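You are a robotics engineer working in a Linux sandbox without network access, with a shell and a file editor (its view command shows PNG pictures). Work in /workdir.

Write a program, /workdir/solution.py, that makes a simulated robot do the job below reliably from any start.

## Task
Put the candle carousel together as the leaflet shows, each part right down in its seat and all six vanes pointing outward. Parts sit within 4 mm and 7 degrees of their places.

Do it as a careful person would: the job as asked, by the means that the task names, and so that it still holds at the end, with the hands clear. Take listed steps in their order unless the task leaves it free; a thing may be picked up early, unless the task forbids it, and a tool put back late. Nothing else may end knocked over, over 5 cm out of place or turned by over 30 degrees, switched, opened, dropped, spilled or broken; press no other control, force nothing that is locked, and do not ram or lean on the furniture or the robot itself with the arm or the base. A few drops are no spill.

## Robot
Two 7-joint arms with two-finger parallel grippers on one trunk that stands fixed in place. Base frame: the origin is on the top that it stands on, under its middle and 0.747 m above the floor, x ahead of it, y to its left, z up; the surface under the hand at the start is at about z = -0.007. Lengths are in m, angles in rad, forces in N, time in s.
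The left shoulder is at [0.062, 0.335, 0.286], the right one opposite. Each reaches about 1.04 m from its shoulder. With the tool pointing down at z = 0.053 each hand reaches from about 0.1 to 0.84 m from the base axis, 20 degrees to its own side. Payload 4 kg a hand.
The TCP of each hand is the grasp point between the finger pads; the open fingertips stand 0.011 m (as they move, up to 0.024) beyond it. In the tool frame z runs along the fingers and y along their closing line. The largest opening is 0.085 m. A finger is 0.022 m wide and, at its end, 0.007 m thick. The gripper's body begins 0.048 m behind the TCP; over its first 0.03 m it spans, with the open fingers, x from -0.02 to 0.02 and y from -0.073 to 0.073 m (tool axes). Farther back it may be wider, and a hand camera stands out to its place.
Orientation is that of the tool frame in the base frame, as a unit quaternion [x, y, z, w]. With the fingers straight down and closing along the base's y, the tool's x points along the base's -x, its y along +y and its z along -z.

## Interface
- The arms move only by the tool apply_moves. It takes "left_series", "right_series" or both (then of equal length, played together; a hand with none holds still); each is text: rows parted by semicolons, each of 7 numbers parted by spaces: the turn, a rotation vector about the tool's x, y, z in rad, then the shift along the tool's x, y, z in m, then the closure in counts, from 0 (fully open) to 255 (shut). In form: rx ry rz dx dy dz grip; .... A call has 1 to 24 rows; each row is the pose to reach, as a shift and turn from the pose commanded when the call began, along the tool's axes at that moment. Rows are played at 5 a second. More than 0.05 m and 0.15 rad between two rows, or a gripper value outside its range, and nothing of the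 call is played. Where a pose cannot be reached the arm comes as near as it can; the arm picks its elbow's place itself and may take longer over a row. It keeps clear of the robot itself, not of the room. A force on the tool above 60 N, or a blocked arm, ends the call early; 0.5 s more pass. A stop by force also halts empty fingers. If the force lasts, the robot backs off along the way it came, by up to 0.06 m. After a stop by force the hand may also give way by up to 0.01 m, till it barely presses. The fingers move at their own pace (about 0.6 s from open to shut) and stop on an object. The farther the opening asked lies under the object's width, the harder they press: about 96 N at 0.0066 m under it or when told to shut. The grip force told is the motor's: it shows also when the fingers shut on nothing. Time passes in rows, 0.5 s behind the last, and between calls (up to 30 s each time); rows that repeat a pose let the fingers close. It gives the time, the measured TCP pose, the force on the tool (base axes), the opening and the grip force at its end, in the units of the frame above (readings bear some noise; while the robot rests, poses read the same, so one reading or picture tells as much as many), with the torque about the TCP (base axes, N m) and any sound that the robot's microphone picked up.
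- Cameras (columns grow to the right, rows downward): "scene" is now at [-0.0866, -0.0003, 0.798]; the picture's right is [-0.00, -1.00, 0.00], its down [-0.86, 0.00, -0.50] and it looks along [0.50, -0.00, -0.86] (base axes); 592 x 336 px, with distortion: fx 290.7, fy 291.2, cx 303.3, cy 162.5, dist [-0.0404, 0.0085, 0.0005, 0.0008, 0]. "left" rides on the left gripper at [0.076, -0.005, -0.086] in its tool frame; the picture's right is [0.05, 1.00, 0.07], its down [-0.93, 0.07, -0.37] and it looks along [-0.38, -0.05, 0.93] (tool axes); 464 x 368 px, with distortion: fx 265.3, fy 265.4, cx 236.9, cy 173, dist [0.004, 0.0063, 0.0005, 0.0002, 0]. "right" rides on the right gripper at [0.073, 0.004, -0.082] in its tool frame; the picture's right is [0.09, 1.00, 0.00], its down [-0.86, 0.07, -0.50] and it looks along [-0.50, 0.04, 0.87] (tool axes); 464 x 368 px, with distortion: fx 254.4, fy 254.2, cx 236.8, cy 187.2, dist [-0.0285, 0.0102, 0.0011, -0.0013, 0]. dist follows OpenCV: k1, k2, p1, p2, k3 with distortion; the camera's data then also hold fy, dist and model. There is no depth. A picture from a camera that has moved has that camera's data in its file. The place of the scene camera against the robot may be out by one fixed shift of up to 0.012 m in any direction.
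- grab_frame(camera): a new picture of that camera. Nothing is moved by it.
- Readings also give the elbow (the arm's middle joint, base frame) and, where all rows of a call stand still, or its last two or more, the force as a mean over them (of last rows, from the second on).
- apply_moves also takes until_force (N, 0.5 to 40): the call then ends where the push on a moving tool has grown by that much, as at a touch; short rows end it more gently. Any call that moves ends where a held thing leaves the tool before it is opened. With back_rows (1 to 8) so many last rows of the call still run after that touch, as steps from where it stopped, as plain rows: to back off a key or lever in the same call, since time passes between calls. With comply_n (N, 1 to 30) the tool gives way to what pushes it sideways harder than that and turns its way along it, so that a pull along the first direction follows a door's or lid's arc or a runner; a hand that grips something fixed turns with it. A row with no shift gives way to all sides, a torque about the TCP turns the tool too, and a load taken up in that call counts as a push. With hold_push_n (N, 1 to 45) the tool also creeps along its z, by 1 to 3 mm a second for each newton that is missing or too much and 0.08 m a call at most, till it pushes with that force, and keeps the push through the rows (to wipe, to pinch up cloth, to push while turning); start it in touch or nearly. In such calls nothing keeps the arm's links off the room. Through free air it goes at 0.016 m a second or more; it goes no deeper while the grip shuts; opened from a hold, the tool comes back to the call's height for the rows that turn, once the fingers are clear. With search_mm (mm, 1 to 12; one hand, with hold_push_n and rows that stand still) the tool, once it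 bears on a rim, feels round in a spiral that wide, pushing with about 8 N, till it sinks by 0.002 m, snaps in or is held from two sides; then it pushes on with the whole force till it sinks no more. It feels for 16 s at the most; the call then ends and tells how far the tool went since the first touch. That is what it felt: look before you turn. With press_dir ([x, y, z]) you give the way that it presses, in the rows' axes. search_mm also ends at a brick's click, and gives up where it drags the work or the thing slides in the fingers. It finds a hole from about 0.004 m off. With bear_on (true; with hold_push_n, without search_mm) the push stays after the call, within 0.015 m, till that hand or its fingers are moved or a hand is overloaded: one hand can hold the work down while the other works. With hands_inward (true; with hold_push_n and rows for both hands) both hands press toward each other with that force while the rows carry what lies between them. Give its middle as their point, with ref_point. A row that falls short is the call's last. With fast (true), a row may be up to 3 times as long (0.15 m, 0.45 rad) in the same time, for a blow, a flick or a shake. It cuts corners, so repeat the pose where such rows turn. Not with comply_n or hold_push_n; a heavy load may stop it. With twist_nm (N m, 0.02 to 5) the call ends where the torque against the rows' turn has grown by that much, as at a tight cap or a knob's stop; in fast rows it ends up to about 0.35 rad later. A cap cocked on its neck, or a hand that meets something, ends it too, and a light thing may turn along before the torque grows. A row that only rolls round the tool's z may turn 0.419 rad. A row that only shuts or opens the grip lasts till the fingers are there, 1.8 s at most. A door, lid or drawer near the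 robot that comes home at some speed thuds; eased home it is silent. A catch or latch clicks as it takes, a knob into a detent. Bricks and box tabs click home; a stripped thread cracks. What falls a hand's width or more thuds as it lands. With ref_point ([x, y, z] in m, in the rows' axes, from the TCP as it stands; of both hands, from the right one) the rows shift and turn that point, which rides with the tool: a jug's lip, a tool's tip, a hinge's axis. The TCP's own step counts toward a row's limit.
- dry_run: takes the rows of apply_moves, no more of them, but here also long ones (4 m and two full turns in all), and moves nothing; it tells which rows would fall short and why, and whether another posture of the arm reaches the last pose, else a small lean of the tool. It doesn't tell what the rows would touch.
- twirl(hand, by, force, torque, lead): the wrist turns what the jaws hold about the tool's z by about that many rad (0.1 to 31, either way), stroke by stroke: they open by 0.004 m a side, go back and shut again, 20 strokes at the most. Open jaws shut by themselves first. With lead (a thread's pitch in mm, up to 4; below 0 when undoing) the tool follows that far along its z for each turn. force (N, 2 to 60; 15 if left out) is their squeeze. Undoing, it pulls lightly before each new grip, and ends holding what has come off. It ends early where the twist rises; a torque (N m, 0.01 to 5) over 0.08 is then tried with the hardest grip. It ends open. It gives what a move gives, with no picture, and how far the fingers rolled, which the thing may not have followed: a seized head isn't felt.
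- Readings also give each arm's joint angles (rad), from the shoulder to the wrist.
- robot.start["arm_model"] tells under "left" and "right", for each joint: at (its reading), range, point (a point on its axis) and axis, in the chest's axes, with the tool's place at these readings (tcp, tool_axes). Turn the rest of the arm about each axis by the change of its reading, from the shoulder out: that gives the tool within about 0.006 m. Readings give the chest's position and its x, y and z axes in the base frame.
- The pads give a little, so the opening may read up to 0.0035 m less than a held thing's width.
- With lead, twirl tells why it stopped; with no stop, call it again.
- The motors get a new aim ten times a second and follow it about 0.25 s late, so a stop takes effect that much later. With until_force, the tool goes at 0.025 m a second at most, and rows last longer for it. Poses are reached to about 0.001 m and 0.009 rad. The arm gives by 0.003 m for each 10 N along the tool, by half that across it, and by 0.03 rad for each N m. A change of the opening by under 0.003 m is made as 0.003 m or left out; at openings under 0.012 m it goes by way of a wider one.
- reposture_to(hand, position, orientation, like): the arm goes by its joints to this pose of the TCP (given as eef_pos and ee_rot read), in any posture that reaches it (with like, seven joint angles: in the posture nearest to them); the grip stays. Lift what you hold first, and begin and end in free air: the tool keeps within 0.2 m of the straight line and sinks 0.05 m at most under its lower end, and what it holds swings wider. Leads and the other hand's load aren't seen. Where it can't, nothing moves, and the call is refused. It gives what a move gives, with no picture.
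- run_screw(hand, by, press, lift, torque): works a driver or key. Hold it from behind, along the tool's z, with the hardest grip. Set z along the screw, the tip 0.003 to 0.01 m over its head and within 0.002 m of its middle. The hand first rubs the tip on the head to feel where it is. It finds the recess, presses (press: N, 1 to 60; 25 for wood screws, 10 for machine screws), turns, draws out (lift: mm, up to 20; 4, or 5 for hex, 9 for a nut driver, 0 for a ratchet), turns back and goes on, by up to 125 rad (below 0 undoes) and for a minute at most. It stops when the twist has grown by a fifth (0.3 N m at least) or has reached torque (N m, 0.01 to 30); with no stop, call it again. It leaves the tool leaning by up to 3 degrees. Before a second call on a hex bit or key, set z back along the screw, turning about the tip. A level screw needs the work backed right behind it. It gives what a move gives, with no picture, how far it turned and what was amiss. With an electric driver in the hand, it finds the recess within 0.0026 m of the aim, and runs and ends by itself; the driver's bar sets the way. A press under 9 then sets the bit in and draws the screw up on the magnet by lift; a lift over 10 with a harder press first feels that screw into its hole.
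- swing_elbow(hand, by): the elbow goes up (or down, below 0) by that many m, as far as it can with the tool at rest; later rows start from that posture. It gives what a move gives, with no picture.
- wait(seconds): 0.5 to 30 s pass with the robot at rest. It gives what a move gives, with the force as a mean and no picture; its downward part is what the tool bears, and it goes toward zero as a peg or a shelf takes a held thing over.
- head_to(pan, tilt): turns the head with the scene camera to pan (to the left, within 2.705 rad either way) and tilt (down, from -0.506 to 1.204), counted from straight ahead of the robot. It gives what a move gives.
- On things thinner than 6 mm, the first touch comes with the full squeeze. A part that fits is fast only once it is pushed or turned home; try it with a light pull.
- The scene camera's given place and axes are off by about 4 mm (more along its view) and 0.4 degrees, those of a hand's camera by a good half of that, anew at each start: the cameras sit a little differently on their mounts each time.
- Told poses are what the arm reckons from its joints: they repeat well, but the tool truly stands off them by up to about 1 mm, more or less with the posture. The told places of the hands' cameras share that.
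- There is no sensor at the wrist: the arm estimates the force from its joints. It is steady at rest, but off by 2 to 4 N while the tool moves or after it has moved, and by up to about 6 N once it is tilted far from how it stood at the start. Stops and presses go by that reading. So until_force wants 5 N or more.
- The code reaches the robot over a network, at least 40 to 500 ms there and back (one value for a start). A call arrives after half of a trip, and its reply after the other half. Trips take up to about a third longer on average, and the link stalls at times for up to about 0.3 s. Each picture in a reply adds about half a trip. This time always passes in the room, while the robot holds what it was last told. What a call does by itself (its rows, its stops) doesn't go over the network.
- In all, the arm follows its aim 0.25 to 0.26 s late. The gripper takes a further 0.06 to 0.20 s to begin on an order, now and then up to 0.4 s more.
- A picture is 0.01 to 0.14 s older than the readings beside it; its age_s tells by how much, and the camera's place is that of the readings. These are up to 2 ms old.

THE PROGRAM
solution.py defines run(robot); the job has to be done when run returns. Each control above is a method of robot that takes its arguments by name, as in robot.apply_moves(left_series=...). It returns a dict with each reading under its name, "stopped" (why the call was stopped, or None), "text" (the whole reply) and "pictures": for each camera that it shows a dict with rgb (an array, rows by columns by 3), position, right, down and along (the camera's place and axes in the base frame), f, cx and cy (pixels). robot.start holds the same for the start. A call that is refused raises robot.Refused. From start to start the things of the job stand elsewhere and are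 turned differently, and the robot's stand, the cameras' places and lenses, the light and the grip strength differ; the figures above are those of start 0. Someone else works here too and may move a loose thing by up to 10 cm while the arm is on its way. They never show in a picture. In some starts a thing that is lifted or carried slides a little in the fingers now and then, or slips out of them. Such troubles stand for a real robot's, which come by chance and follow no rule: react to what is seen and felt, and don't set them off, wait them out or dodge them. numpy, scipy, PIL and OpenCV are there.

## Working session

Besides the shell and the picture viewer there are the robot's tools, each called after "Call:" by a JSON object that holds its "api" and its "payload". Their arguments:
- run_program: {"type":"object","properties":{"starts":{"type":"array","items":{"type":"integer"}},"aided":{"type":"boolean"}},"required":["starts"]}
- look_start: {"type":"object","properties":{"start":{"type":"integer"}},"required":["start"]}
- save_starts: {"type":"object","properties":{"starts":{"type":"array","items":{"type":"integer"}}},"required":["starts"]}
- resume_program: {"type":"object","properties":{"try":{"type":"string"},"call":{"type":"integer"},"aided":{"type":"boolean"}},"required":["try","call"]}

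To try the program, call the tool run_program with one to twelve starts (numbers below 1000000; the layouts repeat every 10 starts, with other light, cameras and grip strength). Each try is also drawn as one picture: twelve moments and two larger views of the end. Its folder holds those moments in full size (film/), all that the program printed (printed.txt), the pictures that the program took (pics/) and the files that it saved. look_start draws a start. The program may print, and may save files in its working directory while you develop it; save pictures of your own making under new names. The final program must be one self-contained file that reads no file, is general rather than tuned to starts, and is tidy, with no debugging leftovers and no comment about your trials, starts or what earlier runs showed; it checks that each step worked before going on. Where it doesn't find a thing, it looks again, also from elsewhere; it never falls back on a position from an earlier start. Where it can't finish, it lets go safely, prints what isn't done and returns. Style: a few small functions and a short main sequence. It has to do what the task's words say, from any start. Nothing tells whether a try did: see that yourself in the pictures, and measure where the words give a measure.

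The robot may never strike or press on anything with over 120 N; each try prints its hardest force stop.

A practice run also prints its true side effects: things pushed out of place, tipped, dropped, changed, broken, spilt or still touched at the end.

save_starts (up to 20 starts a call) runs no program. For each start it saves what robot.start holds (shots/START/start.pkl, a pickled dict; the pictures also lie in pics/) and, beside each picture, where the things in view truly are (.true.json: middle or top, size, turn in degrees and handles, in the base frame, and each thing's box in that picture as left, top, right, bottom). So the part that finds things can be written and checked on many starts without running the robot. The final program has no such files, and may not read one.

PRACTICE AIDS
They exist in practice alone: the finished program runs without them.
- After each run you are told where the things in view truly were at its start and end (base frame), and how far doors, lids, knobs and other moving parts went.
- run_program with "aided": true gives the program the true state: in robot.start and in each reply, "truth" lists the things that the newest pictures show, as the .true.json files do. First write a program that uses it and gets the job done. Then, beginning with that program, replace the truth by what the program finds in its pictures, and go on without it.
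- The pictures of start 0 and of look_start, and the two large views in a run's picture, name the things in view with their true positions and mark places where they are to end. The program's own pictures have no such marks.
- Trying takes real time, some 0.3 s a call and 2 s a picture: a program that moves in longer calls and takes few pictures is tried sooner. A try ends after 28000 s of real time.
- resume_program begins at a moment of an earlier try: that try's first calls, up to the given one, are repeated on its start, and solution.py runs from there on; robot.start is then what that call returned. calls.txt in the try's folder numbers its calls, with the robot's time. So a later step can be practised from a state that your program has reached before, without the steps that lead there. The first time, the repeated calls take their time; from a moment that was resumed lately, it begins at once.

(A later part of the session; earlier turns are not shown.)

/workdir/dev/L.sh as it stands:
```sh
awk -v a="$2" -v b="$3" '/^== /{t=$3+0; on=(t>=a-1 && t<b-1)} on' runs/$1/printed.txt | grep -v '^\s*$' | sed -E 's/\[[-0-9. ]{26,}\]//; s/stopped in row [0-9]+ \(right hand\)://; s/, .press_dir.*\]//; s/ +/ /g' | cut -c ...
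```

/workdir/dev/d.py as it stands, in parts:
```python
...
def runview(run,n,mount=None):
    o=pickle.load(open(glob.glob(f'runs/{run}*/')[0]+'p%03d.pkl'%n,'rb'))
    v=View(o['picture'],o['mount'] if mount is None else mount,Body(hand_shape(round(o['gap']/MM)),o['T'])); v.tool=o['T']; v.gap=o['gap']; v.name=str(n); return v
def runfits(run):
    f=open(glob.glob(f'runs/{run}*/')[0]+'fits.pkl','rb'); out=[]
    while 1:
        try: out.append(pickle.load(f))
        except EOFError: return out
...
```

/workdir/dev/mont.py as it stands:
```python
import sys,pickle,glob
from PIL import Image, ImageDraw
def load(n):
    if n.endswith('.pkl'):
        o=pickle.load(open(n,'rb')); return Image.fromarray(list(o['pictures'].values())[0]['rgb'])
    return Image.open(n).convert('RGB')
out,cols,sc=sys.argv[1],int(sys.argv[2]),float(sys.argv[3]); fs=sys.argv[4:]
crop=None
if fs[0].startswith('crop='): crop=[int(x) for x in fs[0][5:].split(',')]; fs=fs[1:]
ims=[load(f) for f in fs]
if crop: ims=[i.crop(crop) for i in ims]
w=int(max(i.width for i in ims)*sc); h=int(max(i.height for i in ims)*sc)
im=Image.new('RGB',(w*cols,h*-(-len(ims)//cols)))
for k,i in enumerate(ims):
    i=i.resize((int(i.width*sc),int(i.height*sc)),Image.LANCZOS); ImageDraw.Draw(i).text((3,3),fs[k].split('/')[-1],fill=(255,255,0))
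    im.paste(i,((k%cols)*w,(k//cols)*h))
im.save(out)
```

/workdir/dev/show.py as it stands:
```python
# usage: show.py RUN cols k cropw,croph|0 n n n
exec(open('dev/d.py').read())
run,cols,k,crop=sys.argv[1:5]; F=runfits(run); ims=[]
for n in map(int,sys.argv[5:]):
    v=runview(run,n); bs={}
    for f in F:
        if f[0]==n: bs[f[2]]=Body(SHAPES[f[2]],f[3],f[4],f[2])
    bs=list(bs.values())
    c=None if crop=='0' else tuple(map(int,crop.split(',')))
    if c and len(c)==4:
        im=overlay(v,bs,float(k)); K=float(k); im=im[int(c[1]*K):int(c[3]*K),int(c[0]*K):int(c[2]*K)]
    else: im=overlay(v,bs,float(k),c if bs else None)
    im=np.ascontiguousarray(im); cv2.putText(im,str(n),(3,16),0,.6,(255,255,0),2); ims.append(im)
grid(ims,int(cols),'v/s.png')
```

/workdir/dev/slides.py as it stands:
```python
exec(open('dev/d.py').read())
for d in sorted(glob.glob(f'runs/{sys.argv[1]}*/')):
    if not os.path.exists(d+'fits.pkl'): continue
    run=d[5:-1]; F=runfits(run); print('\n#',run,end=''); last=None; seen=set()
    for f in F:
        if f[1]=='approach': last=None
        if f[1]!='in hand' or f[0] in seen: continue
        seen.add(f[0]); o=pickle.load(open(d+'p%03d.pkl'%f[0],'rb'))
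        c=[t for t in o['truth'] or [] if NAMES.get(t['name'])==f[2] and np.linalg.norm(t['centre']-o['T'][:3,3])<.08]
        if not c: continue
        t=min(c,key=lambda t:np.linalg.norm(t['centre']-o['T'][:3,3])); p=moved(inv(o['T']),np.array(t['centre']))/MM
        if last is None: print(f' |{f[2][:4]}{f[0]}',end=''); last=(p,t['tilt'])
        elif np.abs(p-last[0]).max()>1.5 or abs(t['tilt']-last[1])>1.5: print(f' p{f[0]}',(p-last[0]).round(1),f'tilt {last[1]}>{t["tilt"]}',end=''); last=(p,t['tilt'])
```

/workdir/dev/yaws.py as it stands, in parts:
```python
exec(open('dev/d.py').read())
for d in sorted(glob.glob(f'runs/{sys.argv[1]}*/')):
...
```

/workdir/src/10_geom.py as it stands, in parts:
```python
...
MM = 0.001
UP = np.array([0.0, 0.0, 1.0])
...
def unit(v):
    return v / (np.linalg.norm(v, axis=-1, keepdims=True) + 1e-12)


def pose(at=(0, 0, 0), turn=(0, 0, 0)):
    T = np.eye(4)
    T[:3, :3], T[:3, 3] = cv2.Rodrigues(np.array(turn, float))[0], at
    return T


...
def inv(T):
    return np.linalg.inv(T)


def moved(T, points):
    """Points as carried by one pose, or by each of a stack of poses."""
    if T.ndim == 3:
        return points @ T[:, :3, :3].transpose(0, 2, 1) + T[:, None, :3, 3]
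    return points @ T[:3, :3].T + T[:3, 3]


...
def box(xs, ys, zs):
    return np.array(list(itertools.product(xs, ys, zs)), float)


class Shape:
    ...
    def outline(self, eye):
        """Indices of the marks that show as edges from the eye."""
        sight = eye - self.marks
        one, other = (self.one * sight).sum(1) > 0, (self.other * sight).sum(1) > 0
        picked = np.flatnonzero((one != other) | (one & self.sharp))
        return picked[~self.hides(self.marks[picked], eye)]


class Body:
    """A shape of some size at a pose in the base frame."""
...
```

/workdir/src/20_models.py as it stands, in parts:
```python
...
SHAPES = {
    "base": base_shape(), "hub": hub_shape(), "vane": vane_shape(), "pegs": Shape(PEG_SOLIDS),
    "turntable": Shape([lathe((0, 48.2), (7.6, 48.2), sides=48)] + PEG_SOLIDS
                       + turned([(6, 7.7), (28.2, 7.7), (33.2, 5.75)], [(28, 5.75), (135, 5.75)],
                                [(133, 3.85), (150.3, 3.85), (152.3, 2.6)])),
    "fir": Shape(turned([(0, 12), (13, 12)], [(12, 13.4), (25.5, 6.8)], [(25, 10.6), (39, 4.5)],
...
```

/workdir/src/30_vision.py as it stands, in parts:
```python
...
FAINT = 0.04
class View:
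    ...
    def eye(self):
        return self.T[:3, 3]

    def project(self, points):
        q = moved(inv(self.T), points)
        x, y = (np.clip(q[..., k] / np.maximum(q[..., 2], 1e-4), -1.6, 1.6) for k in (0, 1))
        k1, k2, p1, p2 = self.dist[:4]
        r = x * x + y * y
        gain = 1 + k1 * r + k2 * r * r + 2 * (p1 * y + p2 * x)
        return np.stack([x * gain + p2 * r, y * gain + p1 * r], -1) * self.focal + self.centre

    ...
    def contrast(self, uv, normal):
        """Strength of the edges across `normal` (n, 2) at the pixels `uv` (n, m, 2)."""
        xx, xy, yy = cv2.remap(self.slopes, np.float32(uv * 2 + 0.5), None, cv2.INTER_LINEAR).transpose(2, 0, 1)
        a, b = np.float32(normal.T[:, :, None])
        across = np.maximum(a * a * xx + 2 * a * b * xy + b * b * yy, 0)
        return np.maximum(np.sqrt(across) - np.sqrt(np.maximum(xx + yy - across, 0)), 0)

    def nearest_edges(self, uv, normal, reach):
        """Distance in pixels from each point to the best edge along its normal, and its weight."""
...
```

```bash
cd /workdir && python dev/slides.py 010 | cut -c1-260; python dev/show.py 010_start45 3 1.0 0 15 17 18 103 104 105; bash dev/L.sh 010_start45 448 572 170 | head -50
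```

```text
# 010_start40 |turn15 |fir24 |snow33 |cand42 |cand51 |cand60 |cand70 |post79 |post88 |beam97 |hub107
# 010_start41 |turn23 |fir32 |snow42 |cand52 |cand61 |cand70 |cand79 |post88 |post97 |beam106 |hub116
# 010_start42 |turn15 |fir24 |snow33 |cand42 |cand51 |cand60 |cand69 |post78 |post87 |beam96 |hub106
# 010_start43 |turn15 p25 [-0.   0.4 -0.8] tilt 0>14
# 010_start44 |turn15 |fir24 p26 [1.3 1.9 0.2] tilt 0>0 |snow42 |cand51 |cand60 |cand69 p73 [1.8 0.1 0.2] tilt 0>0 |cand78 |post87 |post96 |beam105 |hub115
# 010_start45 |turn15 p18 [1.  0.6 3. ] tilt 0>0 |fir28 |snow38 |cand49 |cand58 |cand67 |cand76 |post85 |post94 |beam103 p105 [-0.1  0.7  5. ] tilt 0>0 |beam122 |hub132
# 010_start46 |turn15 |fir24 |snow34 |cand44 |cand53 p55 [0.1 0.1 1.6] tilt 1>0 |cand63 p67 [-0.2 -0.2  1.9] tilt 0>0 |cand72 |post81 |post90 |beam108 |hub118 |vane127 |vane136 |vane149 |vane158 |vane163 |vane172
# 010_start48 |turn15 |fir24 |snow34 |cand43 |cand52 p55 [ 0.2 -0.3  1.8] tilt 0>0 |cand61 |cand70 |post79 p81 [-0.7 -1.2 -2.4] tilt 0>0 |post88 |beam97 |hub107
== beam 447.6
 plan beam [0. 0.03 0.45]
 mv t=451 [433. -9. 227.] e [ 0.3 0.6 -0.2] [ 0.2 0.2 -0.2] F [0.5, -1.1, -0.6] gap 85.1 swing 
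 p101 approach beam q 0.87 0.72 [-0.2 -0.5 0.5] [ 0. 0. -0.]
 mv t=453 [432. -10. 49.] e [ 0.2 0.1 -0.4] [ 0.2 0.2 -0.1] F [-0.3, -0.1, -0.1] gap 40.6 
 p102 approach beam q 0.80 0.75 [-0.1 -0.2 -0.2] [ 0. 0. -0.]
 mv t=455 [432. -10. 17.] e [ 0.1 -0.1 -0.2] [ 0.2 0.2 -0.1] F [-1.0, 1.4, 0.0] gap 40.6 {'until_force': 6} 
 mv t=456 [432. -10. 18.] e [-0.4 -0.1 -0.1] [ 0.2 0.2 -0.1] F [-0.9, 2.0, 0.2] gap 25.6 
 gap 0.0256 0.0254
 p103 in hand beam q 0.62 0.00 [-0. -0.2 0.4] [-0. -0.1 0. ]
 mv t=458 [432. -10. 43.] e [ 0.1 -0.1 0.1] [ 0.2 0.2 -0.1] F [1.0, 1.8, -0.2] gap 25.6 
 p104 in hand beam q 0.33 0.00 [-0. -0. -0.] [ 0. -0. -0.]
 mv t=460 [432. -10. 229.] e [-0. -0.2 0.5] [ 0.2 0.2 -0.1] F [0.9, -0.1, -0.6] gap 25.6 
 mv t=469 [ 346. -169. 228.] e [-0.1 0.1 0.2] [ 0.1 -0.2 -0. ] F [1.5, 0.2, -1.7] gap 25.6 swing 
 p105 in hand beam q 0.25 0.00 [-0. -0. 0.] [ 0. 0. -0.]
 p105 carrier base q 0.63 0.63 [-1.1 1. 0.5] [ 0. 0. -0.6]
 mv t=471 [ 345. -169. 224.] e [ 0.1 -0.3 0.1] [ 0. -0.2 0.1] F [-0.4, 1.6, -0.1] gap 25.6 
 p106 in hand beam q 0.16 0.00 [0. 0. 0.] [ 0. 0. -0.]
 p106 carrier base q 0.62 0.62 [-0.2 0.1 -0.1] [0. 0. 0.]
 mv t=473 [ 344. -168. 200.] e [-0.1 0.1 -0.3] [ 0. -0.2 0. ] F [0.9, -0.3, -1.1] gap 25.6 {'until_force': 7} 
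 p107 in hand beam q 0.21 0.00 [0. 0. 0.] [ 0. 0. -0.]
 p107 carrier base q 0.63 0.63 [-0. -0.1 -0.3] [0. 0. 0.]
 mv t=474 [ 344. -168. 200.] e [0. 0.2 0.4] [ 0.1 -0.2 0. ] F [0.9, -0.3, -1.1] gap 25.6 {'until_force': 7} 
 mv t=477 [ 344. -169. 156.] e [ 0.1 -0.3 12.7] [ 0. -0.2 0. ] F [0.1, -0.4, 0.1] gap 25.6 {'until_force': 7} the force on the tool changed by as much as was asked; the c
 PUSH beam 0 [ 0.1 -0.3 5.7]
 mv t=478 [ 344. -167. 159.] e [-0. 0.1 -0.3] [ 0.1 -0.2 0. ] F [1.3, 0.2, -1.2] gap 25.6 
 mv t=479 [ 344. -167. 156.] e [-0. 0.1 12.9] [ 0. -0.2 0. ] F [1.7, 0.6, -1.2] gap 25.6 {'until_force': 7} the force on the tool changed by as much as was asked; the com
 PUSH beam 1 [-0.6 1.2 5.9]
 mv t=480 [ 345. -170. 159.] e [ 0.4 -0.2 -0.2] [0.1 0.4 0. ] F [0.5, -0.2, -3.0] gap 25.6 
 mv t=481 [ 345. -169. 156.] e [-0. 0.2 12.8] [-0.1 0.1 0. ] F [0.2, 0.1, 1.1] gap 25.6 {'until_force': 7} the force on the tool changed by as much as was asked; the comm
 PUSH beam 2 [ 0.5 -0.8 5.8]
 mv t=482 [ 343. -169. 158.] e [-0.4 -0.4 -0.7] [-0. 0.2 0. ] F [-0.4, 1.8, -0.5] gap 25.6 
 mv t=484 [ 344. -169. 156.] e [ 0.7 -0. 12.7] [-0. 0.2 0. ] F [0.6, 0.6, 0.7] gap 25.6 {'until_force': 7} the force on the tool changed by as much as was asked; the comm
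 PUSH beam 3 [-0.4 -0.1 5.7]
 mv t=485 [ 344. -168. 159.] e [-1. 0.1 0.4] [-0. 0.2 0. ] F [-1.5, 0.4, -0.9] gap 25.6 
 mv t=486 [ 344. -167. 156.] e [-1.4 0.4 12.7] [-0.1 0.1 0. ] F [-1.9, 0.6, -0.2] gap 25.6 {'until_force': 7} the force on the tool changed by as much as was asked; the c
 PUSH beam 4 [-0.7 1.2 5.7]
 mv t=487 [ 344. -166. 159.] e [0.6 0.1 0.1] [-0. 0.2 0. ] F [-1.2, 1.2, -2.0] gap 25.6 
 mv t=488 [ 344. -166. 156.] e [ 0.6 0.2 13.1] [-0. 0.2 0. ] F [1.2, 0.0, -0.5] gap 25.6 {'until_force': 7} the force on the tool changed by as much as was asked; the com
 PUSH beam 5 [-0.6 2.3 6.1]
 mv t=489 [ 345. -171. 159.] e [-0.5 -0.6 -0.3] [-0. 0.2 0. ] F [-0.6, 1.1, -1.3] gap 25.6 
 mv t=490 [ 345. -171. 156.] e [-0.1 -0.1 13. ] [-0. 0.2 0. ] F [-0.8, 0.6, -1.5] gap 25.6 {'until_force': 7} the force on the tool changed by as much as was asked; the c
 PUSH beam 6 [ 1. -2.2 6. ]
 mv t=491 [ 343. -171. 159.] e [-0.4 -0.9 -0.4] [ 0.3 -0.4 0. ] F [0.4, -0.3, -1.0] gap 25.6 
 mv t=492 [ 344. -170. 156.] e [ 0.3 -0.4 12.6] [ 0.3 -0.3 0. ] F [-1.2, 1.8, 0.4] gap 25.6 {'until_force': 7} the force on the tool changed by as much as was asked; the 
 PUSH beam 7 [-0.4 -1.7 5.6]
 mv t=493 [ 345. -168. 158.] e [-0.4 0.4 -0.5] [-0.2 -0.1 0. ] F [0.6, 0.5, -0.7] gap 25.6 
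 mv t=494 [ 345. -168. 156.] e [-0.8 0.6 13. ] [-0. -0.1 0. ] F [-1.8, -0.2, 0.3] gap 25.6 {'until_force': 7} the force on the tool changed by as much as was asked; the c
 PUSH beam 8 [0.6 0.5 6. ]
 mv t=495 [ 342. -168. 158.] e [ 0. -0.4 -0.5] [-0. -0.1 0. ] F [-0.8, -0.8, -1.8] gap 25.6 
```

View /workdir/v/s.png

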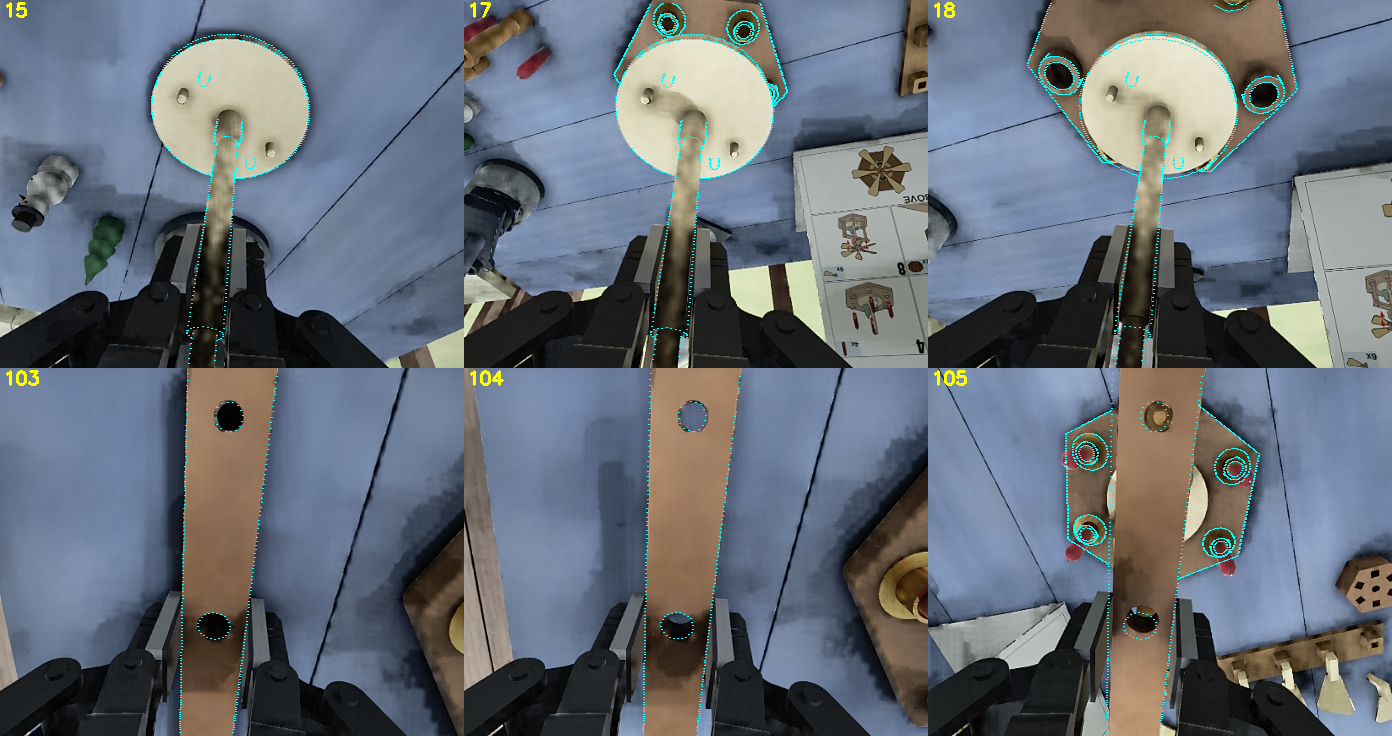

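```bash
cd /workdir && bash dev/L.sh 010_start43 0 130 190 | tail -32 | cut -c1-190; echo; bash dev/L.sh 010_start44 182 199 190; echo; grep -E "^==|carrier base" runs/010_start48/printed.txt | awk '/==/{printf "\n%s ",$2} /carrier/{printf "%s",substr($0,index($0,"["))}' | cut -c1-200 | head -14
```

```text
 p16 in hand turntable q 0.47 0.00 [0. 0. 0.] [-0. 0. 0.]
 mv t=120 [ 101. -107. 314.] e [-0.5 -0.6 0. ] [ 0. -0.2 0.3] F [0.5, 1.3, 0.8] gap 11.5 
REFUSED it found no way there; nothing moved []
 mv t=124 [ 407. -141. 314.] e [-73.2 8.4 -0.4] [ 0.1 0.2 -1.9] F [1.3, 1.5, 2.6] gap 11.5 
 p17 in hand turntable q 0.45 0.00 [0. 0. 0.] [-0. 0. 0.]
 p17 carrier base q 0.00 0.00 [0. 0. 0.] [ 0. -0. 0.]
turntable: the base is not where it was seen
== turntable 124.2
 mv t=126 [ 407. -141. 317.] e [-73.6 8.4 -57.2] [-0. -0.5 -1.7] F [1.2, 2.4, -0.1] gap 11.5 
 mv t=126 [ 384. -151. 317.] e [-73.1 8.8 -57.1] [ 0.1 -0.5 -1.9] F [1.4, -0.2, 1.0] gap 11.5 
 mv t=131 [ 416. -413. 373.] e [ 0.2 -0.2 -0.2] [ 0. 0.1 -0.1] F [0.6, 2.2, 0.9] gap 11.5 swing 
 mv t=134 [ 645. -397. 374.] e [0.1 0. 0.1] [0. 0.2 0.1] F [-1.6, 1.3, 1.2] gap 11.5 swing 
 mv t=136 [ 646. -178. 373.] e [ 0.2 0.8 -0.1] [ 0.2 -0.2 0.1] F [-1.0, 3.0, 1.2] gap 11.5 swing 
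 mv t=139 [ 447. -192. 374.] e [-0.6 0.2 0.3] [-0. -0.2 -0. ] F [-0.3, 0.3, 0.6] gap 11.5 swing 
 mv t=141 [396. 34. 373.] e [-0.3 0.3 -0.1] [ 0.1 -0.2 0.1] F [-0.3, 0.4, 1.9] gap 11.5 swing 
 mv t=143 [227. 107. 373.] e [-0.7 -0.1 -0.2] [-0. 0. -0.2] F [-0.9, 1.3, 1.8] gap 11.5 swing 
 mv t=146 [ 201. -129. 374.] e [ 0.2 -0.1 0. ] [0. 0. 0.1] F [1.0, 0.3, 0.1] gap 11.5 swing 
 p24 carrier base q 0.52 0.52 [-0. 0.2 -0.3] [-0. 0. -0.]
found leaflet [669. 112. -3.][0.13 0.13] [787. -17. -4.][0.07 0.12]
found vane [ 535. -329. 23.][0.43 0.47] [ 564. -281. 20.][0.33 0.22] [ 157. -181. 15.][0.4 0.1] [ 146. -196. 13.][0.24 0.19] [ 164. -139. 22.][0.27 0.12] [220. -96. 22.][0.22 0.11] [216. 446
found rack [ 635. -258. -2.][0.57 0.32]
found beam [573. -1. -2.][0.6 0.67]
found hub [ 584. -162. -2.][0.71 0.67]
found candle [330. 101. -2.][0.44 0.53] [319. 142. -2.][0.38 0.46] [259. 131. -2.][0.34 0.46] [280. 244. -2.][0.33 0.48] [270. 256. -2.][0.08 0.38]
found post [228. 66. -2.][0.44 0.42] [414. 104. -2.][0.4 0.34] [389. 223. 8.][0.17 0.1 ]
found fir [237. 193. -2.][0.21 0.15]
found snowman [143. 45. -2.][0.7 0.45] [439. 208. -2.][0.15 0.05]
REFUSED it found no way there; nothing moved []
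 mv t=167 [ 432. -146. 325.] e [-49.2 3.8 10.9] [ 6.7 -12.4 10. ] F [0.5, 1.9, -0.1] gap 11.5 
 p25 in hand turntable q 0.21 0.00 [-0. 0. 0.] [-0. 0. -0.]
 p25 carrier base q 0.00 0.00 [0. 0. 0.] [ 0. -0. -0.]
turntable: the base is not where it was seen

== snowman 182.3
 plan snowman [1.05 0.49 0.41]
 mv t=190 [288. 53. 225.] e [ 0.4 0.4 -0.2] [ 0. 0. -0.2] F [-0.1, -0.3, -0.1] gap 85.2 swing 
 p31 approach snowman q 0.42 0.58 [0.3 0.5 0.6] [-0. 0. -0.3]
 mv t=193 [281. 172. 224.] e [-0.3 0.2 -0.5] [-0.2 -0. -0.1] F [-0.8, -0.5, 1.5] gap 85.2 swing 
 mv t=195 [281. 172. 94.] e [-0.1 -0.3 -0. ] [ 0. -0.1 0. ] F [0.2, 0.1, 1.6] gap 40.8 
 p32 approach snowman q 0.40 0.42 [-0.2 -1.1 1.3] [-0. -0. 1.1]
 mv t=199 [280. 172. 30.] e [-0.3 0.7 9.8] [-0.2 -0.1 0. ] F [-0.7, -0.9, 0.9] gap 40.8 {'until_force': 6} the force on the tool changed by as much as was asked; the commanded pose now lies 
snowman: the fingers met something beside the snowman


turntable [0.4 0.4 0.4] [-0. -0.  0.][-0.4  0.1 -0.2] [-0.  0. -0.][-0.  -0.6  0. ] [-0.  0. -0.]
fir [-0.3 -0.5 -0.8] [-0.  0. -0.]
snowman [ 1.3 -2.1  0.4] [-0.   0.   0.2]
candle [ 0.8 -0.8  0.2] [-0.  -0.  -0.1][-0.4  0.1  0.2] [-0.  -0.  -0.1][-0.1  0.3  0. ] [ 0. -0.  0.]
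candle [-0.3  0.6 -0.4] [0.  0.  0.1][ 0.1 -0.4  0.3] [ 0. -0. -0.][ 0.3 -0.1  0.1] [ 0. -0.  0.]
candle [ 0.5 -0.  -0.4] [-0.  -0.   0.2][-0.3 -0.7 -0. ] [-0.   0.   0.1][ 0.1 -0.2  0.5] [-0.  -0.   0.1]
candle [-0.4 -0.1 -0.3] [ 0.  -0.  -0.1][-0.1  0.1  0.1] [-0. -0. -0.][ 0.1 -0.2 -0. ] [ 0. -0.  0.]
post [ 0.2 -0.2 -0.1] [-0.  -0.  -0.2][-0.7  0.2  0.1] [-0.  -0.  -0.1][ 0.1 -0.1  0. ] [-0. -0.  0.]
post [0.3 0.7 0.1] [ 0.  -0.  -0.1][-0.3 -0.4  0. ] [ 0. -0. -0.][-0.1 -0.4 -0.1] [-0. -0. -0.]
beam [-0.1 -0.1 -0.4] [-0.  -0.   0.1][ 0.1 -0.   0.3] [-0. -0.  0.][0.  0.1 0. ] [ 0. -0.  0.]
hub [0.2 0.1 0.3] [-0.  -0.   0.1]
hub [-0.3  0.1 -0.5] [ 0.  -0.  -0.1]
hub [0.1 0.1 0.1] [ 0.  0. -0.]
```

```bash
cd /workdir && bash dev/L.sh 010_start48 138 225 190 | grep -vE "in hand" | cut -c1-150; python dev/show.py 010_start44 3 1.0 0 31 32 42 && cp v/s.png v/a.png; python dev/show.py 010_start43 3 1.0 0 13 14 15 && python dev/mont.py v/m.png 1 1 v/a.png v/s.png; bash dev/L.sh 010_start44 199 282 190 | grep -A22 "found snow" | cut -c1-150
```

```text
== fir 138.0
 plan fir [1.05 2.48 0.41]
 mv t=147 [136. 125. 228.] e [0.5 0.1 0.1] [-0. -0.2 -0.1] F [0.0, 0.9, -0.1] gap 85.3 swing 
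 p22 approach fir q 0.42 0.61 [ 0.7 -0.9 -0.2] [ 0. -0. -0.3]
 mv t=149 [108. 242. 227.] e [-0.1 -0. -0.8] [-0.2 -0.2 -0.1] F [-1.3, -0.9, 0.1] gap 85.3 swing 
 mv t=151 [108. 242. 96.] e [-0.1 -0.2 -0.1] [ 0.3 -0.2 -0.1] F [0.0, -0.6, 0.4] gap 43.6 
 p23 approach fir q 0.38 0.67 [-0. -0.1 0.7] [0. 0. 0.9]
 mv t=155 [108. 242. 18.] e [ 0. -0.3 0.4] [ 0.2 -0.2 0. ] F [-1.7, 0.7, 0.5] gap 43.6 {'until_force': 6} 
 mv t=157 [108. 242. 18.] e [-0.2 -0.5 0.3] [ 0.2 -0.2 0. ] F [-1.8, 0.6, 0.9] gap 26.3 
 gap 0.0263 0.0269
 mv t=159 [108. 242. 43.] e [-0.4 -0.3 -0.3] [ 0.1 -0.2 -0.1] F [-1.2, -0.5, -2.2] gap 26.3 
 mv t=161 [108. 242. 229.] e [-0.1 -0.5 0.5] [-0. -0. -0.] F [-1.2, 1.2, -0.4] gap 26.3 
REFUSED it found no way there; nothing moved []
 mv t=166 [370. 30. 229.] e [0.5 0.4 0. ] [-0. -0.1 0.2] F [-0.6, 1.2, 1.5] gap 26.3 
 p26 carrier base q 0.57 0.57 [-0.3 -0.5 -0.8] [-0. 0. -0.]
 mv t=169 [386. -74. 228.] e [-0.3 -0.7 -0.1] [0. 0.1 0. ] F [-0.8, 1.6, 0.9] gap 26.3 swing 
 mv t=171 [386. -74. 85.] e [-0.3 -0.4 -0.7] [0. 0.1 0. ] F [-0.9, 1.6, 0.9] gap 26.3 
 p27 carrier turntable q 0.78 0.00 [0.3 0.3 0.6] [-0.2 0.4 -0.1]
 mv t=173 [386. -73. 62.] e [-0.5 0. -0. ] [ 0.2 -0.2 0.1] F [-1.4, -0.6, 2.6] gap 26.3 {'until_force': 7} 
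 p28 carrier turntable q 0.79 0.00 [-0. -0. -0.] [-0.1 -0. 0. ]
 mv t=174 [386. -73. 62.] e [-0.4 -0.1 -0. ] [ 0.3 -0.2 0.1] F [-1.4, -0.7, 2.6] gap 26.3 {'until_force': 7} 
 mv t=176 [386. -72. 54.] e [-0.3 0.8 14.5] [ 0.2 -0.1 0. ] F [-0.5, 2.7, -0.1] gap 26.3 {'until_force': 7} the force on the tool changed by as much a
 PUSH fir 0 [-0.3 0.8 7.5]
 mv t=178 [387. -73. 57.] e [ 0.4 -1. 0.5] [-0.2 0.3 0. ] F [0.1, 0.4, 0.5] gap 26.3 
 mv t=179 [386. -73. 54.] e [ 0.2 -0.7 14.3] [-0.1 0.3 0. ] F [-0.2, 2.2, 0.5] gap 26.3 {'until_force': 7} the force on the tool changed by as much as
 PUSH fir 1 [-0. 0.5 7.3]
 mv t=180 [386. -74. 58.] e [-0.4 -0. 0.7] [-0.2 -0.3 -0. ] F [-0.9, 2.0, 0.8] gap 26.3 
 mv t=182 [386. -74. 46.] e [-0.2 0.4 6.3] [-0.2 -0.3 -0. ] F [-1.1, 2.0, 1.3] gap 26.3 {'until_force': 7} the force on the tool changed by as much as
 PUSH fir 2 [-0. -0.8 -0.7]
 mv t=183 [386. -74. 46.] e [-0. 0. -0.] [ 0. -0. -0.] F [-1.0, 1.7, 0.9] gap 34.9 
 mv t=184 [387. -75. 66.] e [ 0.7 -1. 0.3] [0.2 0. 0.1] F [1.2, 0.5, 0.1] gap 34.9 
 mv t=187 [387. -75. 227.] e [ 0.7 -0.8 -0.5] [ 0. -0. -0.] F [-0.7, 0.7, 1.2] gap 34.9 
 mv t=189 [387. -75. 228.] e [ 0.7 -1. 0.5] [ 0. -0. -0.] F [-0.1, 1.7, 0.4] gap 85.0 
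 p31 seated fir q 0.29 0.19 [0.1 0.5 0.4] [ 3.8 0. -0.5]
== snowman 188.9
 plan snowman [0.35 0.47 2.73]
 mv t=195 [273. 95. 227.] e [-0.3 0.5 -0.2] [-0.2 -0.1 0.1] F [0.9, -0.4, -0.7] gap 85.0 swing 
 p32 approach snowman q 0.53 0.16 [-0.1 -0.1 0.4] [ 0. 0. -0.3]
 mv t=196 [239. 109. 227.] e [-0.4 0. 0.3] [-0.2 -0.2 0.1] F [0.4, -0.6, -0.1] gap 85.0 swing 
 mv t=198 [240. 109. 94.] e [ 0. -0.2 -0. ] [-0.1 -0.1 -0.1] F [-0.8, -0.7, -0.4] gap 40.7 
 p33 approach snowman q 0.44 0.31 [-0.3 0.2 0.8] [-0. 0. -1.4]
 mv t=202 [239. 109. 20.] e [-0.4 -0.3 -0.4] [-0. -0.1 0. ] F [-0.5, -0.3, 0.9] gap 40.7 {'until_force': 6} 
 mv t=204 [239. 109. 21.] e [-0.4 -0.3 0. ] [-0. -0.1 0. ] F [-0.5, -0.5, 1.4] gap 25.2 
 gap 0.0252 0.025
 mv t=206 [239. 110. 46.] e [0.1 0.5 0.6] [-0. -0.1 0. ] F [-0.8, -0.1, 0.3] gap 25.2 
 mv t=208 [239. 109. 230.] e [ 0.1 -0.2 0.1] [-0. -0.1 0. ] F [0.0, 0.3, 0.2] gap 25.2 
 mv t=211 [ 411. -173. 230.] e [-0.2 -0.5 -0.2] [ 0.2 0.1 -0.2] F [0.3, 1.6, -0.6] gap 25.2 swing 
 p36 carrier base q 0.70 0.70 [ 1.3 -2.1 0.4] [-0. 0. 0.2]
 mv t=213 [ 420. -143. 230.] e [-0.1 0.6 -0.3] [ 0. 0.1 -0.2] F [-0.3, 0.1, 0.6] gap 25.2 swing 
 mv t=214 [ 420. -143. 87.] e [-0.2 -0.3 -0.4] [0.2 0.1 0.1] F [-1.1, 0.5, -0.4] gap 25.2 
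 p37 carrier turntable q 0.70 0.00 [-0.2 -0.8 -0.6] [-0. 0.2 2.1]
 mv t=216 [ 420. -143. 63.] e [-0.4 0.4 -0.2] [ 0.1 0. -0.2] F [-0.1, -0.4, -0.6] gap 25.2 {'until_force': 7} 
 p38 carrier turntable q 0.74 0.00 [-0.1 -0.2 -0.4] [-0.1 -0. 0.2]
 mv t=218 [ 420. -143. 64.] e [-0.2 0.6 0.6] [ 0.1 -0.1 0.1] F [-0.1, -0.5, 0.5] gap 25.2 {'until_force': 7} 
 mv t=219 [ 420. -143. 49.] e [-0.3 0.2 8.5] [ 0.2 -0. 0.1] F [-0.5, 0.8, 2.3] gap 25.2 {'until_force': 7} the force on the tool changed by as much as
 PUSH snowman 0 [-0.3 0.2 1.5]
 mv t=221 [ 420. -143. 49.] e [ 0. 0. -0.1] [-0. 0. 0.] F [-0.2, 1.0, 0.6] gap 33.8 
 mv t=222 [ 420. -144. 69.] e [-0.4 -0.5 0. ] [-0.1 -0.1 -0. ] F [-0.1, 0.3, -0.9] gap 33.5 
 mv t=224 [ 420. -142. 227.] e [-0.3 0.7 0.4] [-0.2 -0.1 -0. ] F [0.2, 0.1, 0.4] gap 33.5 
 mv t=225 [ 421. -143. 226.] e [0.7 0.5 0. ] [-0.3 0. -0. ] F [-0.9, -0.5, -0.5] gap 85.3 
 p40 seated snowman q 0.45 0.01 [-0.9 0.2 0.7] [ 1. 0.4 -0.8]
found snowman [280. 181. -9.][0.74 0.56] [525. 152. -8.][0.02 0.04]
 plan snowman [0.35 0.41 2.7 ]
 mv t=251 [277. 142. 223.] e [-0.3 -0.2 -0.5] [ 0.1 -0.1 -0. ] F [0.3, -0.9, 0.5] gap 85.2 swing 
 p40 approach snowman q 0.58 0.56 [0.6 0.8 0.3] [-0. 0. 0.1]
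 mv t=253 [280. 179. 223.] e [-0.2 0.3 -0.5] [ 0.1 -0.1 -0. ] F [0.3, 0.2, 1.2] gap 85.2 swing 
 mv t=255 [280. 180. 93.] e [-0.5 0.8 0.1] [ 0.1 0. -0. ] F [0.1, 0.0, 0.9] gap 40.8 
 p41 approach snowman q 0.52 0.60 [-0.1 0.2 0.7] [ 0. -0. 0.3]
 mv t=259 [280. 179. 20.] e [-0.4 0.1 -0.2] [ 0.1 0. -0. ] F [-0.7, -0.8, 1.5] gap 40.8 {'until_force': 6} 
 mv t=260 [281. 179. 21.] e [0.1 0. 0.3] [ 0.1 0. -0. ] F [-0.6, -1.0, 1.0] gap 24.7 
 gap 0.0247 0.0244
 p42 in hand snowman q 0.30 0.00 [ 0.8 0.1 -0.5] [-0.1 0.1 -0.1]
 mv t=262 [280. 179. 46.] e [-0.3 0. -0. ] [ 0.1 0. -0. ] F [0.7, 1.1, -0.2] gap 24.7 
 p43 in hand snowman q 0.25 0.00 [ 0. 0. -0.] [-0. 0. -0.]
 mv t=265 [280. 179. 227.] e [-0.1 -0.3 0.7] [-0. -0. -0.] F [0.3, -0.6, 0.7] gap 24.7 
 mv t=267 [411. -99. 226.] e [-0.2 -0.5 -0.1] [-0. -0. -0.1] F [0.4, 0.7, 1.2] gap 24.7 swing 
 p44 in hand snowman q 0.31 0.00 [ 0. 0. -0.] [-0. 0. -0.]
 p44 carrier base q 0.70 0.70 [-0.3 0. 0. ] [-0. -0. 0.]
 mv t=269 [437. -82. 226.] e [ 0.3 0.2 -0.2] [-0.1 0.1 0. ] F [0.1, 0.1, -0.2] gap 24.7 swing 
 mv t=270 [436. -82. 88.] e [-0.2 0.1 -0. ] [-0. -0. 0.] F [0.9, 0.0, 0.4] gap 24.7 
 p45 in hand snowman q 0.32 0.00 [ 0. -0. -0.] [-0. 0. -0.]
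 p45 carrier turntable q 0.62 0.00 [-0.5 0.6 -0.3] [0.1 0.1 0.4]
 mv t=273 [436. -82. 63.] e [-0.3 -0.3 -0.6] [-0.2 -0.1 0.1] F [0.7, 1.0, 0.9] gap 24.7 {'until_force': 7} 
 p46 in hand snowman q 0.28 0.00 [ 0. -0. -0.] [-0. 0. 0.]
```

View /workdir/v/m.png

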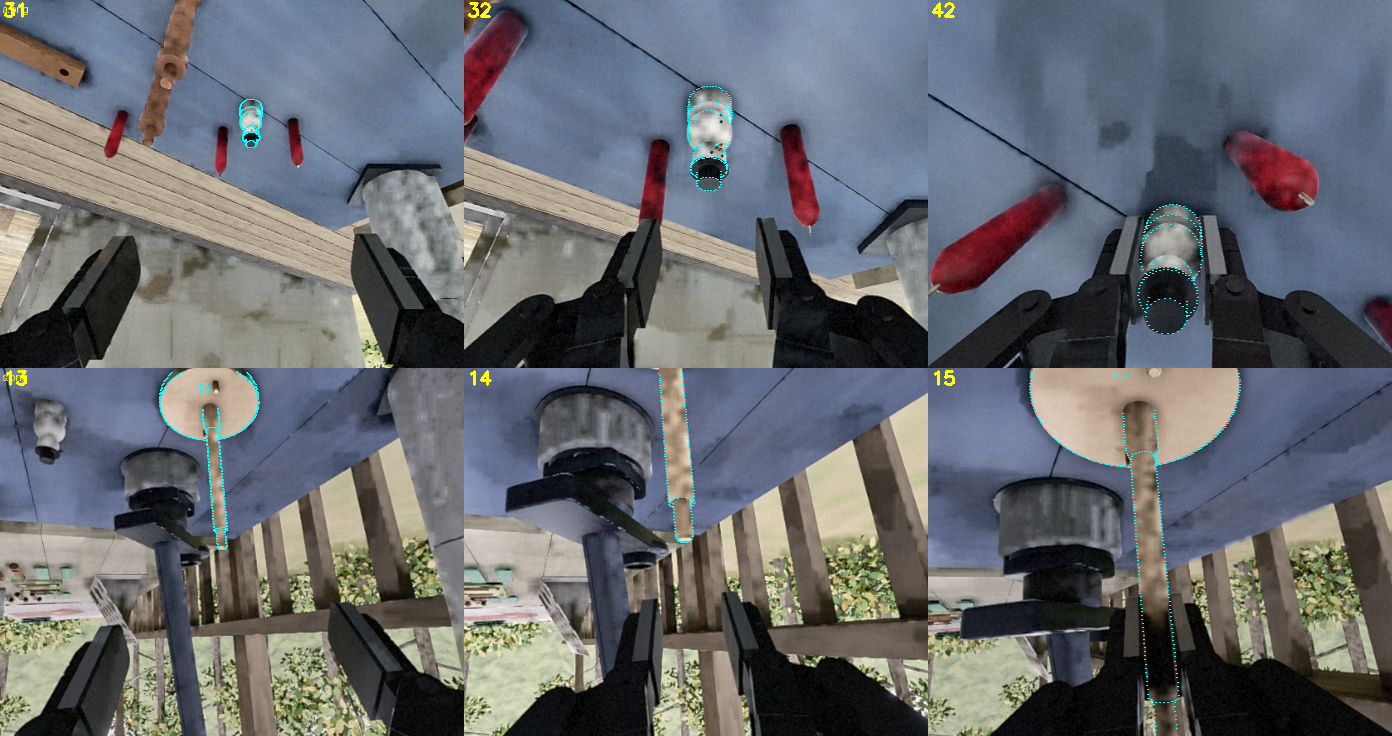

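```bash
cd /workdir && cat > dev/trk.py <<'EOF'
exec(open('dev/d.py').read())
STEPS=box(np.arange(-6,6.1,1),np.arange(-6,16.1,1),np.arange(-16,16.1,1))
def planar(s):
    T=np.tile(np.eye(4),(len(s),1,1)); a=np.radians(s[:,2]); T[:,0,0]=T[:,1,1]=np.cos(a); T[:,1,0]=np.sin(a); T[:,0,1]=-np.sin(a); T[:,:2,3]=s[:,:2]*MM; return T
def track(ref,body,view):
    pts,normal,_=(a[::1+len(a)//200] for a in ref.outline(body))
    miss,w=ref.nearest_edges(ref.project(pts),normal,3)
    carry=view.hand.T@inv(ref.hand.T); pts=moved(carry,pts); H=view.hand.T
    axes=H@pose(UP*.012); y=H[:3,1]; down=unit(-UP+y*y[2]); axes[:3,:3]=np.c_[np.cross(down,y),down,y]
    def score(s):
        uv=view.project(moved(axes@planar(s)@inv(axes),pts))+miss[:,None]*normal
        e=view.contrast(uv.swapaxes(0,1),normal)**2
        return w@(e/(e+FAINT**2))/(w@w)-abs(s)@[.01,.003,.01]
    s=STEPS; best=s[score(s).argmax()]
    s=best+box(*[np.linspace(-1,1,11)]*3); sc=score(s); best=s[sc.argmax()]
    return best,sc.max(),score(box(*[[-.4,0,.4]]*2,[0])).max()
for d in sorted(sum([glob.glob(f'runs/{a}*/') for a in sys.argv[1:]],[])):
    run=d[5:-1]; F=runfits(run); print('\n#',run,end=''); ref=None; seen=set(); ok=[]
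    for f in F:
        if f[1]=='approach': ref=None
        if f[1]!='in hand' or f[0] in seen: continue
        seen.add(f[0]); v=runview(run,f[0])
        if ref is None: ref=v; body=Body(SHAPES[f[2]],f[3],f[4],f[2]); continue
        t=time.time(); b,s,z=track(ref,body,v); t=time.time()-t
        if s-z>.02: print(f' |{f[2][:4]}{f[0]}',b.round(1),'%.2f>%.2f'%(z,s),end='')
        else: ok.append((round(z,2),f[2][:4],f[0]))
    print(' ok',len(ok),sorted(ok)[:3],'%.1fs'%t,end='')
EOF
export OMP_NUM_THREADS=1 OPENBLAS_NUM_THREADS=1; (python dev/trk.py 010_start40 010_start41 010_start42 010_start43 010_start44 009_start37 009_start35 > /tmp/a.txt 2>&1 & python dev/trk.py 010_start45 010_start46 010_start48 009_start36 009_start38 > /tmp/b.txt 2>&1; wait); cat /tmp/a.txt /tmp/b.txt | sed 's/np.float64//g' | cut -c1-900
```

```text
# 009_start35 ok 7 [((0.9), 'turn', 17), ((0.91), 'turn', 18), ((0.93), 'fir', 33)] 0.2s
# 009_start37 |snow33 [0.2 0.  1.2] 0.76>0.79 |cand50 [1.6 0.6 0. ] 0.83>0.87 |cand66 [2.  0.2 1. ] 0.66>0.76 |post82 [-0.8 -1.8  0. ] 0.65>0.68 |beam90 [-0.2 -1.2  1.2] 0.56>0.61 |vane114 [-0.2 -2.   0. ] 0.63>0.73 |vane115 [-1.8 -4.   4.6] 0.60>0.68 |vane122 [ 0.  -3.2  0. ] 0.84>0.87 |vane123 [0.8 0.6 3.2] 0.92>0.95 ok 42 [((0.72), 'cand', 43), ((0.74), 'snow', 34), ((0.75), 'vane', 129)] 0.1s
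# 010_start40 |snow35 [0.4 1.2 0.6] 0.85>0.88 |cand44 [-2.8 -4.  -2. ] 0.65>0.72 |cand61 [2.6 2.2 0. ] 0.84>0.91 |cand63 [4.4 2.4 0. ] 0.52>0.68 |cand64 [ 2.4  1.  -0.4] 0.78>0.84 |cand72 [1.6 1.2 0. ] 0.82>0.86 |post90 [-1.4 -1.6 -0.4] 0.76>0.81 ok 37 [((0.73), 'post', 81), ((0.78), 'beam', 100), ((0.8), 'beam', 99)] 0.2s
# 010_start41 |snow46 [ 0.  -0.2  0. ] 0.75>0.77 |cand63 [5.  4.4 0. ] 0.83>0.87 |cand64 [6.  4.2 0. ] 0.70>0.77 |cand65 [2.4 2.4 2.2] 0.79>0.83 |cand81 [-2.4 -2.6 -1. ] 0.78>0.81 ok 39 [((0.57), 'post', 101), ((0.67), 'turn', 26), ((0.68), 'fir', 36)] 0.2s
# 010_start42 ok 44 [((0.52), 'beam', 99), ((0.73), 'post', 80), ((0.73), 'post', 81)] 0.2s
# 010_start43 |turn33 [ 0.2 -0.8 -0.2] 0.92>0.94 |turn49 [ 1.  -0.8  0. ] 0.82>0.88 ok 4 [((0.83), 'turn', 25), ((0.92), 'turn', 17), ((0.93), 'turn', 41)] 0.2s
# 010_start44 |fir27 [0. 1. 0.] 0.70>0.83 |fir28 [-1.2 -0.6 -1.4] 0.56>0.62 |snow43 [1.4 3.  0.4] 0.50>0.62 |snow46 [1.6 4.6 1.4] 0.61>0.73 |cand54 [1.6 1.8 0.6] 0.72>0.75 |post88 [0.6 1.4 0.6] 0.82>0.86 |post98 [-1.6 -1.8 -1. ] 0.72>0.77 ok 37 [((0.75), 'post', 91), ((0.76), 'hub', 117), ((0.77), 'post', 90)] 0.2s
# 009_start36 |turn17 [ 0.  -1.4  0. ] 0.86>0.89 |snow36 [0.4 0.  1.6] 0.80>0.82 |cand70 [2.2 2.  1. ] 0.76>0.80 |cand87 [ 5.   2.  -0.6] 0.52>0.64 |cand90 [-0.8 -1.4  0. ] 0.84>0.86 |post102 [-2.2 -5.8  2. ] 0.39>0.53 |post104 [ 2.2 -7.  -3. ] 0.42>0.57 |post115 [ 0.  -4.2 -1.4] 0.48>0.64 |post117 [ 1.2 -5.2 -0.8] 0.48>0.69 |post119 [ 0.2 -6.6 -0.4] 0.41>0.57 |vane146 [2.4 1.2 5.2] 0.64>0.73 |vane157 [1.8 0.  4. ] 0.66>0.77 |vane159 [ 0.4 -3.6  7.4] 0.63>0.71 |vane167 [ 0.8 -1.6  6.2] 0.66>0.72 |vane168 [2.6 0.4 6. ] 0.70>0.77 |vane170 [ 1.8 -1.   7.2] 0.68>0.79 |vane172 [ 2. -2. 11.] 0.63>0.68 |vane174 [ 3.4 -0.8 11.4] 0.62>0.70 |vane182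 [ 0.6 -5.8 12.4] 0.48>0.59 |vane183 [ 2.8 -2.6  0. ] 0.60>0.65 |vane191 [ 0.4 -4.2  0. ] 0.57>0.61 |vane199 [ 1.4 -5.4  0.8] 0.52>0.59 ok 42 [((0.66), 'post', 98), ((0.7), 'vane', 144), ((0.72), 'snow', 35)] 0.1s
# 009_start38 |cand51 [ 0.  -0.8 -3.2] 0.88>0.91 |cand58 [1.  1.6 1. ] 0.85>0.90 |cand67 [ 0.2 -1.4  0. ] 0.78>0.90 |cand68 [1.4 2.  0.4] 0.78>0.85 |post76 [0.8 1.  0.8] 0.75>0.78 |post78 [-0.2 -0.2  2.8] 0.50>0.59 |post80 [ 1.2 -0.4  0. ] 0.36>0.41 |post82 [-1.2 -0.8  4.6] 0.32>0.56 |post92 [ 0.  -0.6 -0.8] 0.71>0.74 |post93 [ 0.4  0.  -0.4] 0.77>0.79 |post95 [ 2.   0.2 -3. ] 0.58>0.77 |vane129 [-0.6 -1.   1. ] 0.62>0.66 |vane137 [-1.  -0.8  0. ] 0.62>0.65 ok 36 [((0.7), 'post', 91), ((0.71), 'vane', 120), ((0.76), 'post', 75)] 0.1s
# 010_start45 |turn18 [0.2 4.2 0.4] 0.57>0.90 |turn19 [0.  3.6 0.4] 0.57>0.93 |turn21 [0.  3.6 0.2] 0.57>0.86 |turn22 [0.  3.8 0.2] 0.56>0.89 |cand59 [-2.6 -2.6 -1.4] 0.81>0.87 |cand60 [-3.6 -3.6 -3. ] 0.56>0.71 |cand78 [-1.  -1.2 -0.2] 0.90>0.93 |cand79 [-2.4 -2.4 -1.8] 0.79>0.85 |cand80 [-1.6 -1.8 -0.8] 0.67>0.75 |beam105 [ 1.8  8.4 -3. ] 0.38>0.51 |beam106 [ 0.   6.  -1.6] 0.47>0.61 |beam107 [ 0.   6.4 -0.6] 0.47>0.70 |beam109 [ 0.  6. -2.] 0.48>0.66 |beam110 [-0.2  5.6 -1. ] 0.53>0.75 ok 38 [((0.69), 'snow', 40), ((0.74), 'hub', 133), ((0.76), 'snow', 42)] 0.2s
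# 010_start46 |fir26 [4.2 1.  0. ] 0.80>0.89 |fir27 [2.  0.6 1. ] 0.67>0.71 |snow36 [1.2 0.  0.6] 0.60>0.65 |snow37 [-0.2 -1.  -0.2] 0.78>0.82 |snow38 [ 0.2 -0.6  0. ] 0.90>0.92 |cand45 [1.2 2.2 1.4] 0.71>0.76 |cand55 [ 0.   1.6 -0.6] 0.74>0.85 |cand56 [3.  4.6 0.4] 0.39>0.62 |cand57 [-0.2  1.6 -0.6] 0.76>0.82 |hub120 [ 0.6  1.2 -0.8] 0.73>0.75 |vane140 [-0.6  9.2  0.8] 0.45>0.66 |vane148 [0.6 3.2 0. ] 0.75>0.78 |vane149 [0.6 2.  0. ] 0.80>0.82 |vane167 [1.4 0.2 0. ] 0.75>0.79 ok 54 [((0.68), 'post', 83), ((0.75), 'vane', 158), ((0.76), 'fir', 28)] 0.2s
# 010_start48 |fir25 [ 0.  -0.8  0.4] 0.79>0.91 |fir27 [ 1.  -0.6  0. ] 0.67>0.81 |snow37 [ 0.  -1.  -0.6] 0.76>0.79 |cand56 [0.  1.6 0. ] 0.81>0.86 |post81 [ 0.  -4.8  0.2] 0.51>0.59 |post83 [ 0.2 -3.6  0. ] 0.72>0.81 |post90 [ 0.8  3.4 -0.2] 0.68>0.71 ok 37 [((0.68), 'beam', 99), ((0.7), 'post', 82), ((0.73), 'post', 92)] 0.2s
```

```bash
cd /workdir && python dev/show.py 010_start40 4 2.0 150,130,320,368 60 61 62 63 && cp v/s.png v/a.png; python dev/show.py 010_start46 4 2.0 150,130,320,368 53 56 136 140 && python dev/mont.py v/m.png 1 1 v/a.png v/s.png
```

```text
(no output)
```

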